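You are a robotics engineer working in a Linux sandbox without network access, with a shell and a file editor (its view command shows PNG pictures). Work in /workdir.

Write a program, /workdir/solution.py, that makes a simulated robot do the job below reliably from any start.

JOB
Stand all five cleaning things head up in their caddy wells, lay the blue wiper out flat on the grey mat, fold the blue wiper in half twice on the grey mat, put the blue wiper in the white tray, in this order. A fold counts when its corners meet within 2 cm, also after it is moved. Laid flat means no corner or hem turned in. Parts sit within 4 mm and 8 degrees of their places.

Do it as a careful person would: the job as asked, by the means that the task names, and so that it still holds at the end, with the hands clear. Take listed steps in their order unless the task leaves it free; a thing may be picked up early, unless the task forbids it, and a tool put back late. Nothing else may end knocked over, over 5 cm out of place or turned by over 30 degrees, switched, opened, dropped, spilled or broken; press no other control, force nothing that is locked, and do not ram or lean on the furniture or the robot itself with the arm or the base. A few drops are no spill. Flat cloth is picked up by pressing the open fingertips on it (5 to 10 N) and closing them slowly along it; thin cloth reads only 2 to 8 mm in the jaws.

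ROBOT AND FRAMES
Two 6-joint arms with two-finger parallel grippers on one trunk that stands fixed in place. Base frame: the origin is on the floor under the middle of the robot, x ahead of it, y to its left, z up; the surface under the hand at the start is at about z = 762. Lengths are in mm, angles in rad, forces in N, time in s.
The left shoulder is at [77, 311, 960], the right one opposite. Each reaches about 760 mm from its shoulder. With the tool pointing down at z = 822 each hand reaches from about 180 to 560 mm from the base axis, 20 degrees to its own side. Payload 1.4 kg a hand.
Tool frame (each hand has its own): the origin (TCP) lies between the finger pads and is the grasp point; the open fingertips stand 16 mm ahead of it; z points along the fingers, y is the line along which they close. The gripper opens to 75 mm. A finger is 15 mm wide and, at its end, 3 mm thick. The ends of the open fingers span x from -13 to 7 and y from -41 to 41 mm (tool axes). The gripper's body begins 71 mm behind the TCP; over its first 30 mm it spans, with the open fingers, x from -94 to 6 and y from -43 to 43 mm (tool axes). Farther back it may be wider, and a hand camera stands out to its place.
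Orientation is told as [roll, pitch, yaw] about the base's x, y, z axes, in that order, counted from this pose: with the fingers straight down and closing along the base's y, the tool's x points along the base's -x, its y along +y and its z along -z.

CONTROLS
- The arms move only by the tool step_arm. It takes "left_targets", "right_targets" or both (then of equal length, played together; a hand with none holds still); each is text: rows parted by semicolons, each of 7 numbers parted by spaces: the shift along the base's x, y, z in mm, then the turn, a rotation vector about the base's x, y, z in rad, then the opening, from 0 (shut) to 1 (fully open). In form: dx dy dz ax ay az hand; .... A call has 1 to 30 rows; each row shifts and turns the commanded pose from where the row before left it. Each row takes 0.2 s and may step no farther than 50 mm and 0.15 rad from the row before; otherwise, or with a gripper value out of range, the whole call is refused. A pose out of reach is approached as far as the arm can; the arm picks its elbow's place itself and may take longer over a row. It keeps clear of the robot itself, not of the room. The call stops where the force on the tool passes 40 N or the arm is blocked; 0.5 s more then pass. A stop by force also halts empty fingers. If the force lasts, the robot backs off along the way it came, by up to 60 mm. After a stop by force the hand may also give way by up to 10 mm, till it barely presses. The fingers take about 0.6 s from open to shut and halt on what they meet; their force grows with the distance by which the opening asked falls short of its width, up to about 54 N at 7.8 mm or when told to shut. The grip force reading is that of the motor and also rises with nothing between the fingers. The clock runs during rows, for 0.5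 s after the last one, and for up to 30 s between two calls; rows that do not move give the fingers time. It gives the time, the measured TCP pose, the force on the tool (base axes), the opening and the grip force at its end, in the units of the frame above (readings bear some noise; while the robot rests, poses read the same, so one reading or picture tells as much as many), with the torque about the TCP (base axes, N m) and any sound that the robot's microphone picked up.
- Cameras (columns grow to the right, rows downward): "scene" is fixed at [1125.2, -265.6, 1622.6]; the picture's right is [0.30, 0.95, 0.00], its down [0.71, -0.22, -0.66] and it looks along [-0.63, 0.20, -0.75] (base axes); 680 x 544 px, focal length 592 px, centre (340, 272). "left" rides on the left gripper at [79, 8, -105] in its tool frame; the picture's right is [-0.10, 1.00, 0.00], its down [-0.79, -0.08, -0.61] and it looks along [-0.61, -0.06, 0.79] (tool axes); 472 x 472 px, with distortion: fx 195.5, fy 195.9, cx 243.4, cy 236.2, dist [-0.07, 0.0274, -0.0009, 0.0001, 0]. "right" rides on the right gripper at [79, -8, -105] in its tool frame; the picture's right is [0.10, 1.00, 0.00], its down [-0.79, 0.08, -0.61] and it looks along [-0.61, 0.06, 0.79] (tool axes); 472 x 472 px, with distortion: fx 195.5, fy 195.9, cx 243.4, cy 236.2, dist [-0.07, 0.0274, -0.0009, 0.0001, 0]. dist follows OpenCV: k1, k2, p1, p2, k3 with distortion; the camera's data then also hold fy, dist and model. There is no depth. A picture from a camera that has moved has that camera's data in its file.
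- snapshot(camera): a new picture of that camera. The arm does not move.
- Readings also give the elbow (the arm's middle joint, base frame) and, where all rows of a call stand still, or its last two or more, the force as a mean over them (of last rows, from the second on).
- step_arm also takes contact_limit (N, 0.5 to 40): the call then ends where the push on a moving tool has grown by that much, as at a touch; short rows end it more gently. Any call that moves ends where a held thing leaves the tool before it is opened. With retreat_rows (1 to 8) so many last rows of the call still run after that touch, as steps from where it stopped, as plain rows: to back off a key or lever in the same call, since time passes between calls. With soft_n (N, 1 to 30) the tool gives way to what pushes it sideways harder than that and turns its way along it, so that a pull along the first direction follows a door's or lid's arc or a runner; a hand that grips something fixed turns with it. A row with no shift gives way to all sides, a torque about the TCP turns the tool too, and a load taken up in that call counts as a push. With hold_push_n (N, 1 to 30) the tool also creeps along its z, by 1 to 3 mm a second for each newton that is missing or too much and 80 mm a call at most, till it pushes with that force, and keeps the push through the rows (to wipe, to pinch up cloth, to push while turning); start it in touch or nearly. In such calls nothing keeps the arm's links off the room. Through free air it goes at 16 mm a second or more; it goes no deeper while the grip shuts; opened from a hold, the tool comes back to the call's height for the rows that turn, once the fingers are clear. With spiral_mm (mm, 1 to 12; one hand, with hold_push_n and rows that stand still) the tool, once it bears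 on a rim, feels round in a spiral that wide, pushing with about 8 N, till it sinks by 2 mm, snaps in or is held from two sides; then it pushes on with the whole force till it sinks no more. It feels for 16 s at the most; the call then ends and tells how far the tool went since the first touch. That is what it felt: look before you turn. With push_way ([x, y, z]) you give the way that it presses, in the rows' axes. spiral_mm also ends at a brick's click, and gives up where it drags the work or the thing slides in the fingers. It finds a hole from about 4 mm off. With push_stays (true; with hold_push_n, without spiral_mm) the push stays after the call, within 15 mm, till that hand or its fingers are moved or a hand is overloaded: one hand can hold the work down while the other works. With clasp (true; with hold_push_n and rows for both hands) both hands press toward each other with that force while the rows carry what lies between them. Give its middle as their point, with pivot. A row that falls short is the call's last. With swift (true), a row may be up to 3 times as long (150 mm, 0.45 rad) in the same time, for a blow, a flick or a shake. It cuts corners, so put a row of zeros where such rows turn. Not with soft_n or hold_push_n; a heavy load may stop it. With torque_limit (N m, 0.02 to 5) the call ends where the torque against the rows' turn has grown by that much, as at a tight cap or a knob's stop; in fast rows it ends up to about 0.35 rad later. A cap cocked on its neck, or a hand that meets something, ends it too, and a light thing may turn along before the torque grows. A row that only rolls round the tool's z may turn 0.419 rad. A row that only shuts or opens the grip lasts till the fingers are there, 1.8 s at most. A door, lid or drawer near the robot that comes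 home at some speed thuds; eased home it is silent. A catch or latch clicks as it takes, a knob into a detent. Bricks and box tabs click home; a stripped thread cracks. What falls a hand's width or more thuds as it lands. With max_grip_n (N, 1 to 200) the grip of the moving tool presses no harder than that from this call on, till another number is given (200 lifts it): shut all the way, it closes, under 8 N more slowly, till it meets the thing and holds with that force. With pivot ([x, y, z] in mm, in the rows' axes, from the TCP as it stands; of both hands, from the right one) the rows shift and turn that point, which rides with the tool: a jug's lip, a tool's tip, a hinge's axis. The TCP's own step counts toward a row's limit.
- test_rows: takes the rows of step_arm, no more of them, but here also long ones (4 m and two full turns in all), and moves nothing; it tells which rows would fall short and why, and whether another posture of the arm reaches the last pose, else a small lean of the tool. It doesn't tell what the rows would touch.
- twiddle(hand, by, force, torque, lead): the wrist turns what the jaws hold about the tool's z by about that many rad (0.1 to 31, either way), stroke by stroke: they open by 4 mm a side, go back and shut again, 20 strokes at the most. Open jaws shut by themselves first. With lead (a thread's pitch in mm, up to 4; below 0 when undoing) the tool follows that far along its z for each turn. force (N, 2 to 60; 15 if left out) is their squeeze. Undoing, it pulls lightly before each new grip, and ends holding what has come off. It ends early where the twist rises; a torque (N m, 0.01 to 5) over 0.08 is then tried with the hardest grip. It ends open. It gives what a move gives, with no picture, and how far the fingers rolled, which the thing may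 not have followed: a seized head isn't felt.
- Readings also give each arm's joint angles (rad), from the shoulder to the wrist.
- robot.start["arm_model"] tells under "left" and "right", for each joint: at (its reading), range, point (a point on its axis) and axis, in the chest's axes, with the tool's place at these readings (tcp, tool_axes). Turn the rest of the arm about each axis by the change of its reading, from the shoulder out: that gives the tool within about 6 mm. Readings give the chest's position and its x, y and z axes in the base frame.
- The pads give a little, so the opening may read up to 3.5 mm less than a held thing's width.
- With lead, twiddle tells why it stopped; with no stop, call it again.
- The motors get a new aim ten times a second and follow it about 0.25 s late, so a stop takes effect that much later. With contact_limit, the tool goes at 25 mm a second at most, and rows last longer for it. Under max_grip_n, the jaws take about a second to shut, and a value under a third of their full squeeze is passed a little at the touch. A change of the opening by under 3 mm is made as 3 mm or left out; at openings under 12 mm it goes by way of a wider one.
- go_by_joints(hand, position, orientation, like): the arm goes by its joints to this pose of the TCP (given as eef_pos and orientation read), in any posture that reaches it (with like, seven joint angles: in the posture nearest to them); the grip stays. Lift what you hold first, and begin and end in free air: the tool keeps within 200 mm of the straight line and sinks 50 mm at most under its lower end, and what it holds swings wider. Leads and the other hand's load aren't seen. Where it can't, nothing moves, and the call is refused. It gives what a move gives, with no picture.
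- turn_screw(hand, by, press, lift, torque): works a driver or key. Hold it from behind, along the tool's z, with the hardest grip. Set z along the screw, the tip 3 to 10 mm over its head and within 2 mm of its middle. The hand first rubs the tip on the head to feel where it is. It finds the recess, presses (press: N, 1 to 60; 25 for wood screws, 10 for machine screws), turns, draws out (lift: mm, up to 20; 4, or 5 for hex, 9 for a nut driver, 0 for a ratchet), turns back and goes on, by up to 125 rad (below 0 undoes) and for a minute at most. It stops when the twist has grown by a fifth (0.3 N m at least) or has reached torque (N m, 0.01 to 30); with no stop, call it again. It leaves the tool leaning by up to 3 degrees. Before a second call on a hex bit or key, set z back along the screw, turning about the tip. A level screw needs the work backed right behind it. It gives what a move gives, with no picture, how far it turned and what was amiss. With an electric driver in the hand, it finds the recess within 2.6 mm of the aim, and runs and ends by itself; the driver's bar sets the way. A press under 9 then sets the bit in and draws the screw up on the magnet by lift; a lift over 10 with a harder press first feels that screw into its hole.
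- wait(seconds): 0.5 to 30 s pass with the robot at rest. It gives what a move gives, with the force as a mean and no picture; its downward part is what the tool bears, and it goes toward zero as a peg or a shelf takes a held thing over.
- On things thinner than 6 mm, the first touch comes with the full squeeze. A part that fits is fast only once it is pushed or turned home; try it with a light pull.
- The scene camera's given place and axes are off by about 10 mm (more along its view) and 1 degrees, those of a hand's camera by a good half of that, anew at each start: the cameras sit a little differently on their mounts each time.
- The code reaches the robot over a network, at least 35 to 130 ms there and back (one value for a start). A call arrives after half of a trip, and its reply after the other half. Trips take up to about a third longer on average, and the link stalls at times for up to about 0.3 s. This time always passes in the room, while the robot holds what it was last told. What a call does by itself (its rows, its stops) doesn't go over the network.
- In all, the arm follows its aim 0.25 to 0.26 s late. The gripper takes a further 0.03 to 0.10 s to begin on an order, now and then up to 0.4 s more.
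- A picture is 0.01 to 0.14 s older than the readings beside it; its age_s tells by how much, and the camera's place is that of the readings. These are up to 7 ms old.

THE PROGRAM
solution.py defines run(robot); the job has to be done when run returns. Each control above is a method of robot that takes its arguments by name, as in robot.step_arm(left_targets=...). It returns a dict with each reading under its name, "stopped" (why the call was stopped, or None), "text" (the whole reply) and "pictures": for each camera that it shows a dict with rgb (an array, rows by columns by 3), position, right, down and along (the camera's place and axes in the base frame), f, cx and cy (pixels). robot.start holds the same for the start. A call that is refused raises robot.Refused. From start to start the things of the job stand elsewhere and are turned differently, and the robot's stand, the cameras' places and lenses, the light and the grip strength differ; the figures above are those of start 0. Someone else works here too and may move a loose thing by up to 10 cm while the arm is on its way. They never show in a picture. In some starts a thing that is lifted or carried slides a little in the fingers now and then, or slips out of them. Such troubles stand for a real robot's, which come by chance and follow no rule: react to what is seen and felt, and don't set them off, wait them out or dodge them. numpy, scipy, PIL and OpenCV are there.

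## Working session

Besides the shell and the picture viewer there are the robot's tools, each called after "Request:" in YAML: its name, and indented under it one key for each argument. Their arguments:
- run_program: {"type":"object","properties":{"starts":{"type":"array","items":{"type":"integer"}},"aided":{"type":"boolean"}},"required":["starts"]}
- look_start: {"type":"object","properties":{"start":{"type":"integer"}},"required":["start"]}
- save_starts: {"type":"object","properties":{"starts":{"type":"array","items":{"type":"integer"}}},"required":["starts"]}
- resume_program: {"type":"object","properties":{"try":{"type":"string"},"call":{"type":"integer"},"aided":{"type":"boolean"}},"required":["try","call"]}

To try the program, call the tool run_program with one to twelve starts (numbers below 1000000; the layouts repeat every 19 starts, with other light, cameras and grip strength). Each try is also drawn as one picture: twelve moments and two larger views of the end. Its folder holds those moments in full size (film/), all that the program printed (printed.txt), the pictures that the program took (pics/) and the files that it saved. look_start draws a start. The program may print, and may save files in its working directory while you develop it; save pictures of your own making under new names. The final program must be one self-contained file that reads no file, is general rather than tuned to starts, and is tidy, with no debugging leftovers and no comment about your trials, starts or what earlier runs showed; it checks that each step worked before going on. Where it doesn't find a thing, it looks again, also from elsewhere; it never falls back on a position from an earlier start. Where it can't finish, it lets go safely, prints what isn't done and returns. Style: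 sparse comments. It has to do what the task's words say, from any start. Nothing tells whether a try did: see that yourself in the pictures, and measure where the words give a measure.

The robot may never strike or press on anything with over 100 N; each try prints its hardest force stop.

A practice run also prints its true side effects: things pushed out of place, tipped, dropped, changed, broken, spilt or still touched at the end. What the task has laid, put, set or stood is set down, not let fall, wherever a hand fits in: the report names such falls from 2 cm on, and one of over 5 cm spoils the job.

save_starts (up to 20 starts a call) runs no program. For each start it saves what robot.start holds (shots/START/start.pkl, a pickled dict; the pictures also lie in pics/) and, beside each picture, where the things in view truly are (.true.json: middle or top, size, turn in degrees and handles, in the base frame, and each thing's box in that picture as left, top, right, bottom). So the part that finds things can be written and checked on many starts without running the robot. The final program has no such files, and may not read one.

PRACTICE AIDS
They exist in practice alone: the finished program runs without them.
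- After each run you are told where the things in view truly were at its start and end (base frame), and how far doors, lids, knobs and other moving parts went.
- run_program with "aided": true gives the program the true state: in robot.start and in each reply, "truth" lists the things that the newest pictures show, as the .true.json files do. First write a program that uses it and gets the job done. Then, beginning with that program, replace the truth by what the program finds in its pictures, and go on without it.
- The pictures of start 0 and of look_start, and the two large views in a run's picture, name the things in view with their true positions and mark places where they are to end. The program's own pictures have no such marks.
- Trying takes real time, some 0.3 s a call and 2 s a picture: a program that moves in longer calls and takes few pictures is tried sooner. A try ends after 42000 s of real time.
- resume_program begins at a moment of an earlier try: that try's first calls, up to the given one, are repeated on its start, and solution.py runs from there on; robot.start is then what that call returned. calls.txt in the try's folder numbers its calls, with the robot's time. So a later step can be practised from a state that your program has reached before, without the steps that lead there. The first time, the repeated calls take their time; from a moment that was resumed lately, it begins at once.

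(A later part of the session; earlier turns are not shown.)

View /workdir/v/a.png

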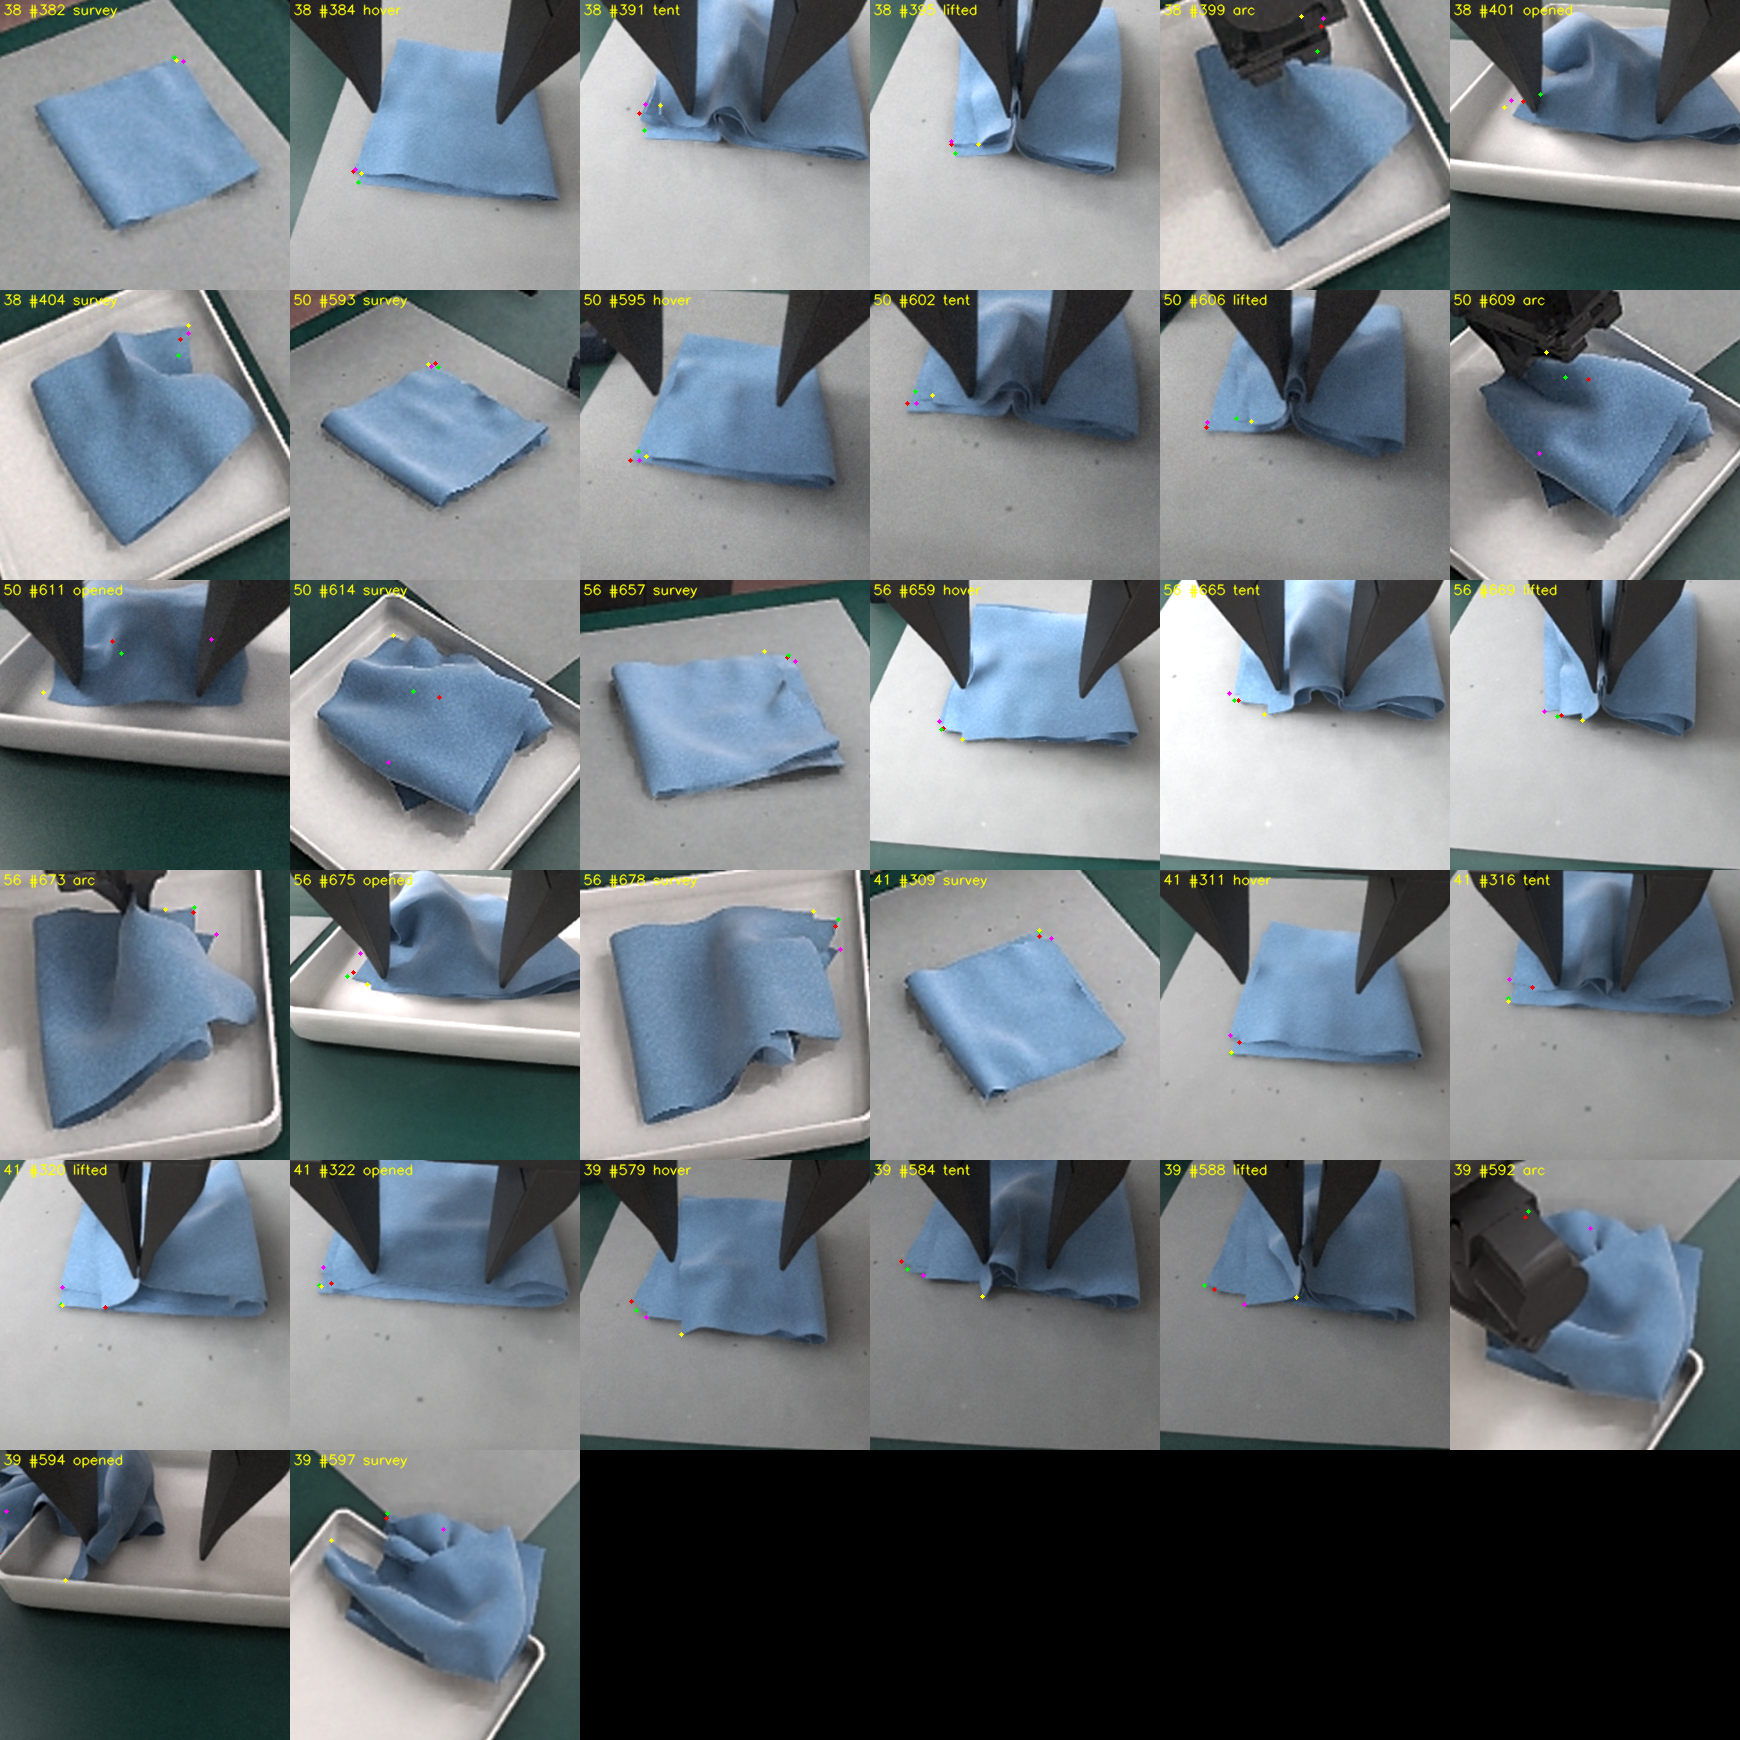

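```bash
cd /workdir && cat src/folds.py && cat src/sheet.py
```

```text
def tilted(tip, way, tilt, lean, gap=0):
    """Jaws across a level hem, tilted to point `way` and leaned along the hem, with the lower finger at this point."""
    yaw = bearing(way) - np.pi / 2
    T = at_tip(tip, rot(tilt * np.cross(way, Z)) @ tool_pose((0, 0, 0), yaw, lean, yaw)[:3, :3])
    return shifted(T, gap / 2 * T[:3, 1])


class Folder(Wiper):
    """Folds the blue wiper and puts it away."""

    def __init__(self, rig):
        super().__init__(rig)
        self.stage = 0

    def folded(self, times):
        """Whether the wiper lies on the mat with the outline that so many folds give."""
        size, stray, blunt = self.survey(MAT_TOP + 2 * times).misfit(SIDE / times, SIDE / 2)
        pairs(self, times); log("NOTE misfit", round(size), round(stray), blunt.round(), self.on_mat())  #DBG
        return size < 21 and stray < 16 and blunt.max() < 18 and self.on_mat()

    def fold_once(self):
        """Lifts the wiper by its middle line and lays it down with the hems toward the robot."""
        self.lay_ridge(0.5, 1)
        if not self.folded(1):
            raise Trouble("the first fold came out askew")

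    def slide_under(self, edge, way, lean):
        """Slides the right hand's lower finger under a raised hem and clamps the hem flat."""
        rig, arm = self.rig, self.right
        low = lambda run, z: tilted(edge + run * way + z * Z, way, 1.2, lean, 56)
        rig.travel(arm, low(-25, 50), 56 / 75)
        lag = self.lower({arm: low(-20, 0)})[arm]
        STATE["tag"] = "before"; rig.look("right")  #DBG
        for runs in ((-16, -10, 4), (16,), (20,)):
            rig.move({arm: [shifted(arm.pushing(low(run, 3), -1.5 * Z), lag) for run in runs]}, 6)
            lag -= level(arm.tip - tip_of(low(runs[-1], 3)))
        STATE["tag"] = "under"; rig.look("right"); log("NOTE under", lean, arm.tip - tip_of(low(20, 3)), arm.force)  #DBG
        self.holds[arm] = None
        rig.play({arm: between(low(23, 3), tilted(edge + 28 * way + 22 * Z, way, 1.05, lean), 7)}, {arm: np.linspace(arm.opening, 0, 8)[1:]})
        rig.grip({arm: 0.0})
        STATE["tag"] = "shut"; rig.look("right"); log("NOTE clamp", arm.gap)  #DBG

    def fold_again(self):
        """Raises the right end of the strip in a ripple, takes it there and turns it over like a page."""
        rig, arm = self.rig, self.right
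        near_right, far_right, far_left, near_left = self.sheet.quad()
        way = unit(far_left + near_left - far_right - near_right)
        along = np.cross(way, Z)
        goal = self.sheet.edge_point(near_left + 63 * along, way)
        edge_of = lambda sheet: sheet.edge_point(near_right + 63 * along, -way)

        def arc(edge, lean):
            span = norm(goal - edge)
            steps = ((50, 55, 0.8), (95, 90, 0.5), (150, 100, 0.2), (span - 87, 80, 0), (span - 42, 45, 0))
            return [tilted(edge + run * unit(goal - edge) + z * Z, way, tilt, lean) for run, z, tilt in steps]

        def free(lean):
            lows = [tilted(edge_of(self.sheet) + run * way + 3 * Z, way, 1.2, lean, 56) for run in (-25, 20)]
            return rig.allows({arm: lows}, 3, gap=56) and rig.allows({arm: leaned(arm, arc(edge_of(self.sheet), lean))}, gap=45)

        lean = next(filter(free, (0.5, 0.65, 0.8, 0.35, 0.95)), None)
        if lean is None:
            raise Trouble("there is no room for the second fold")
        pinches, poses = self.approach(lambda sheet: {arm: Pinch(edge_of(sheet) + 12 * way, along, 70, force=9, rest=42)}, [arm], None)
        self.gather(pinches, poses)
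        rig.move({arm: poses[arm][0]}, 12)
        edge = pinches[arm].point - 12 * way
        self.slide_under(edge, way, lean)
        self.carry({arm: arc(edge, lean)}, 15)
        STATE["tag"] = "arc"; rig.look("scene"); log("NOTE z axis", arm.pose[:3, 2] * 10, arm.tip - goal)  #DBG
        rig.play({arm: leaned(arm, between(arm.aim, shifted(arm.aim, 20 * way + 10 * Z), 4))}, {arm: np.linspace(0.15, 0.6, 4)})
        self.withdraw(arm)
        if not self.folded(2):
            raise Trouble("the second fold came out askew")

    def put_away(self):
        """Pinches all four layers beside their corners, which keeps these together, and trails the packet into the tray."""
        rig, arm, tray = self.rig, self.right, locate_tray(self.rig)
        near_right, far_right, far_left, near_left = self.sheet.quad()
        way = unit(far_right + far_left - near_right - near_left)
        along, floor = np.cross(Z, way), vec(*tray[:2, 3], TABLE + 4)
        at = lambda tip, way, lean: at_tip(tip, tool_pose((0, 0, 0), bearing(way), lean, bearing(way))[:3, :3])

        def lay(turn, nearer):
            way = heading(wrap(4 * bearing(tray[:3, 0])) / 4 + turn)
            end = floor + 35 * np.cross(Z, way) - (SIDE / 4 - 15 + nearer) * way
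            return {arm: [arm.aim, *rise] + [at(end + back * way + z * Z, way, 0.3) for back, z in ((135, 185), (135, 135), (70, 100), (20, 45), (0, 10))]}

        pinch = lambda sheet, run, depth: {arm: Pinch(sheet.edge_point(near_left - run * along, -way) + depth * way + 3 * Z, along, 66, force=9, rest=38)}
        run = next((run for run in (58, 68) if self.choose(pinch(self.sheet, run - 6, 12), {arm: 0.0})), 78)
        for depth in (15, 21, 27):
            self.take(lambda sheet: pinch(sheet, run, depth), {arm: 0.0})
            if arm.gap > 4:
                break
            self.unpinch()
        else:
            raise Trouble("the fingers don't get all layers of the blue wiper")
        rise = [at(arm.tip + run * way + z * Z, way, lean) for run, z, lean in ((15, 40, 0.2), (70, 160, 0.4))]
        self.carry(self.first_allowed((lay(turn, nearer) for nearer in (0, 8, 16) for turn in (0, -0.2, 0.2)), True, 2), 15, True)
        STATE["tag"] = "arc"; rig.look("scene")  #DBG
        self.unpinch()
        ring = self.survey(TABLE + 8).ring
        pairs(self, "tray"); log("NOTE in tray", apply(inv(tray), ring)[:, :2].min(0), apply(inv(tray), ring)[:, :2].max(0))  #DBG
        if np.abs(apply(inv(tray), ring)[:, :2]).max() > 118:
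            raise Trouble("the blue wiper isn't in the tray")

    def finish(self):
        """Goes through the stages; one that fails is tried again, or all of them if the folds have come apart."""
        stages, setbacks = (self.spread, self.fold_once, self.fold_again, self.put_away), 0
        if self.stage: self.survey(MAT_TOP + 2 * self.stage - 2)  #DBG
        while self.stage < len(stages):
            checkpoint(self.rig, "stage%d" % self.stage, stage=self.stage)  #DBG
            try:
                stages[self.stage]()
                self.stage += 1
            except Trouble as trouble:  #DBG
                log("TROUBLE SETBACK", trouble, why())  #DBG
                """  #DBG
            except Trouble:
                """  #DBG
                self.let_go()
                setbacks += 1
                if setbacks > STATE.get("setbacks", 2) or not self.stage: raise  #DBG
                if setbacks > 6 or not self.stage:
                    raise
                if self.stage < 2 or not self.folded(self.stage - 1):
                    self.stage = 0
def crossing(first, second):
    """Where two level lines, each a point and a direction, meet."""
    (p, u), (q, v) = first, second
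    sine = np.cross(u, v)[2]
    return p + u * np.cross(q - p, v)[2] / (sine if abs(sine) > 1e-3 else 1e-3)


def line_through(points):
    ux, uy, x, y = cv2.fitLine(np.float32(points[:, :2]), cv2.DIST_HUBER, 2.0, 0.01, 0.01).ravel()
    return vec(x, y, MAT_TOP), vec(ux, uy, 0)


Corner = namedtuple("Corner", "index point inward angle")


class Sheet:
    """The wiper's outline as seen from above, pieced together from pictures."""

    CELL = 2.0
    GRID = np.stack(np.meshgrid(np.arange(140, 900, CELL), np.arange(-720, 520, CELL), [MAT_TOP], indexing="ij"), -1)[:, :, 0]

    def __init__(self, view, solids=(), z=MAT_TOP):
        self.z = z
        self.blue = view.evidence(self.GRID + (z + 1.5 - MAT_TOP) * Z, "wiper")[0]
        for solid in solids:
            self.blue[solid.gap(self.GRID + 5 * Z) < 5] = 0
        self.trace()

    def refine(self, view, centre, radius=90):
        """Takes a part of the outline from a closer picture; what stands up is cut back by both pictures."""
        near = np.linalg.norm((self.GRID - centre)[..., :2], axis=-1) < radius
        blue, shown = view.evidence(self.GRID[near] + (self.z + 1.5 - MAT_TOP) * Z, "wiper")
        if shown[self.blue[near] > 0.5].any() and blue[shown & (self.blue[near] > 0.5)].mean() < 0.4:
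            raise Trouble("the blue wiper isn't where it was seen")
        self.blue[near] = np.where(shown, np.minimum(blue, ndimage.maximum_filter(self.blue, 9)[near]), self.blue[near])
        self.trace()

    def trace(self):
        mask = cv2.morphologyEx(np.uint8(self.blue > 0.55), cv2.MORPH_OPEN, np.ones((2, 2), np.uint8), anchor=(0, 0))
        mask = np.roll(mask, (1, 1), (0, 1))
        contour = max(cv2.findContours(mask, cv2.RETR_EXTERNAL, cv2.CHAIN_APPROX_NONE)[0], key=cv2.contourArea, default=None)
        if contour is None or cv2.contourArea(contour) * self.CELL ** 2 < 4000:
            raise Trouble("the blue wiper isn't in sight")
        ring = ndimage.gaussian_filter1d(self.GRID[contour[:, 0, 1], contour[:, 0, 0]], 1.0, axis=0, mode="wrap")
        twice = np.cross(ring, np.roll(ring, -1, 0))[:, 2].sum()
        ring = np.concatenate([ring, ring[:1]])[::1 if twice > 0 else -1]
        run = np.r_[0, np.cumsum(np.linalg.norm(np.diff(ring, axis=0), axis=1))]
        self.ring = np.stack([np.interp(np.arange(0, run[-1], self.CELL), run, ring[:, k]) for k in range(3)], 1)
        self.area = abs(twice) / 2 + run[-1] * self.CELL / 2
        self.box = np.c_[cv2.boxPoints(cv2.minAreaRect(np.float32(self.ring[:, :2]))), np.full(4, MAT_TOP)]
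        self.middle = self.box.mean(0)
        self.corners = self.find_corners()

    def stretch(self, first, last):
        return self.ring[np.arange(first, first + (last - first) % len(self.ring) + 1) % len(self.ring)]

    def find_corners(self):
        before, after = (unit(np.roll(self.ring, k, 0) - self.ring) for k in (12, -12))
        angles = np.arctan2(np.cross(after, before)[:, 2], (after * before).sum(1)) % (2 * np.pi)
        corners = []
        for k in np.flatnonzero((angles == ndimage.minimum_filter1d(angles, 21, mode="wrap")) & (angles < 2.5)):
            point = crossing(line_through(self.stretch(k - 14, k - 3)), line_through(self.stretch(k + 3, k + 14)))
            corners.append(Corner(k, point if norm(point - self.ring[k]) < 7 else self.ring[k], unit(before[k] + after[k]), angles[k]))
        return corners

    def corner_near(self, point):
        return min(self.corners, key=lambda corner: norm(corner.point - point) + 15 * corner.angle)

    def edge_point(self, point, out):
        """The outermost place of the outline on a line through the point."""
        aside = np.abs(np.cross(self.ring - point, out)[:, 2])
        reach = ((self.ring - point) @ out)[aside < max(6, aside.min() + 1)]
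        return point + out * np.median(reach[reach > reach.max() - 8])

    def quad(self):
        """The corners at which the outline's sides would meet: near right, far right, far left, near left."""
        corners = self.box[np.argsort([bearing(corner - self.middle) for corner in self.box])]
        for reach in (40, 20):
            lines = []
            for a, b in zip(corners, np.roll(corners, -1, 0)):
                along, across = (self.ring - a) @ (b - a) / norm(b - a) ** 2, np.cross(self.ring - a, unit(b - a))[:, 2]
                side = self.ring[(np.abs(along - 0.5) < 0.42) & (np.abs(across) < reach)]
                lines.append(line_through(side) if len(side) > 20 else (a, unit(b - a)))
            corners = np.array([crossing(lines[k - 1], lines[k]) for k in range(4)])
        return corners

    def misfit(self, length, width):
        """By how many mm the outline departs from a rectangle: in its sides' lengths, in their course, and at each corner."""
        corners = self.quad()
        ends = np.roll(corners, -1, 0)
        sides = np.linalg.norm(ends - corners, axis=1)
        size = min(np.abs(sides - np.tile(pair, 2)).max() for pair in ((length, width), (width, length)))
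        gaps = np.linalg.norm(self.ring[:, None] - corners, axis=2)
        strays = np.abs([np.cross(self.ring - a, unit(b - a))[:, 2] for a, b in zip(corners, ends)]).min(0)
        return float(size), float(strays[gaps.min(1) > 30].max()), gaps.min(0)
```

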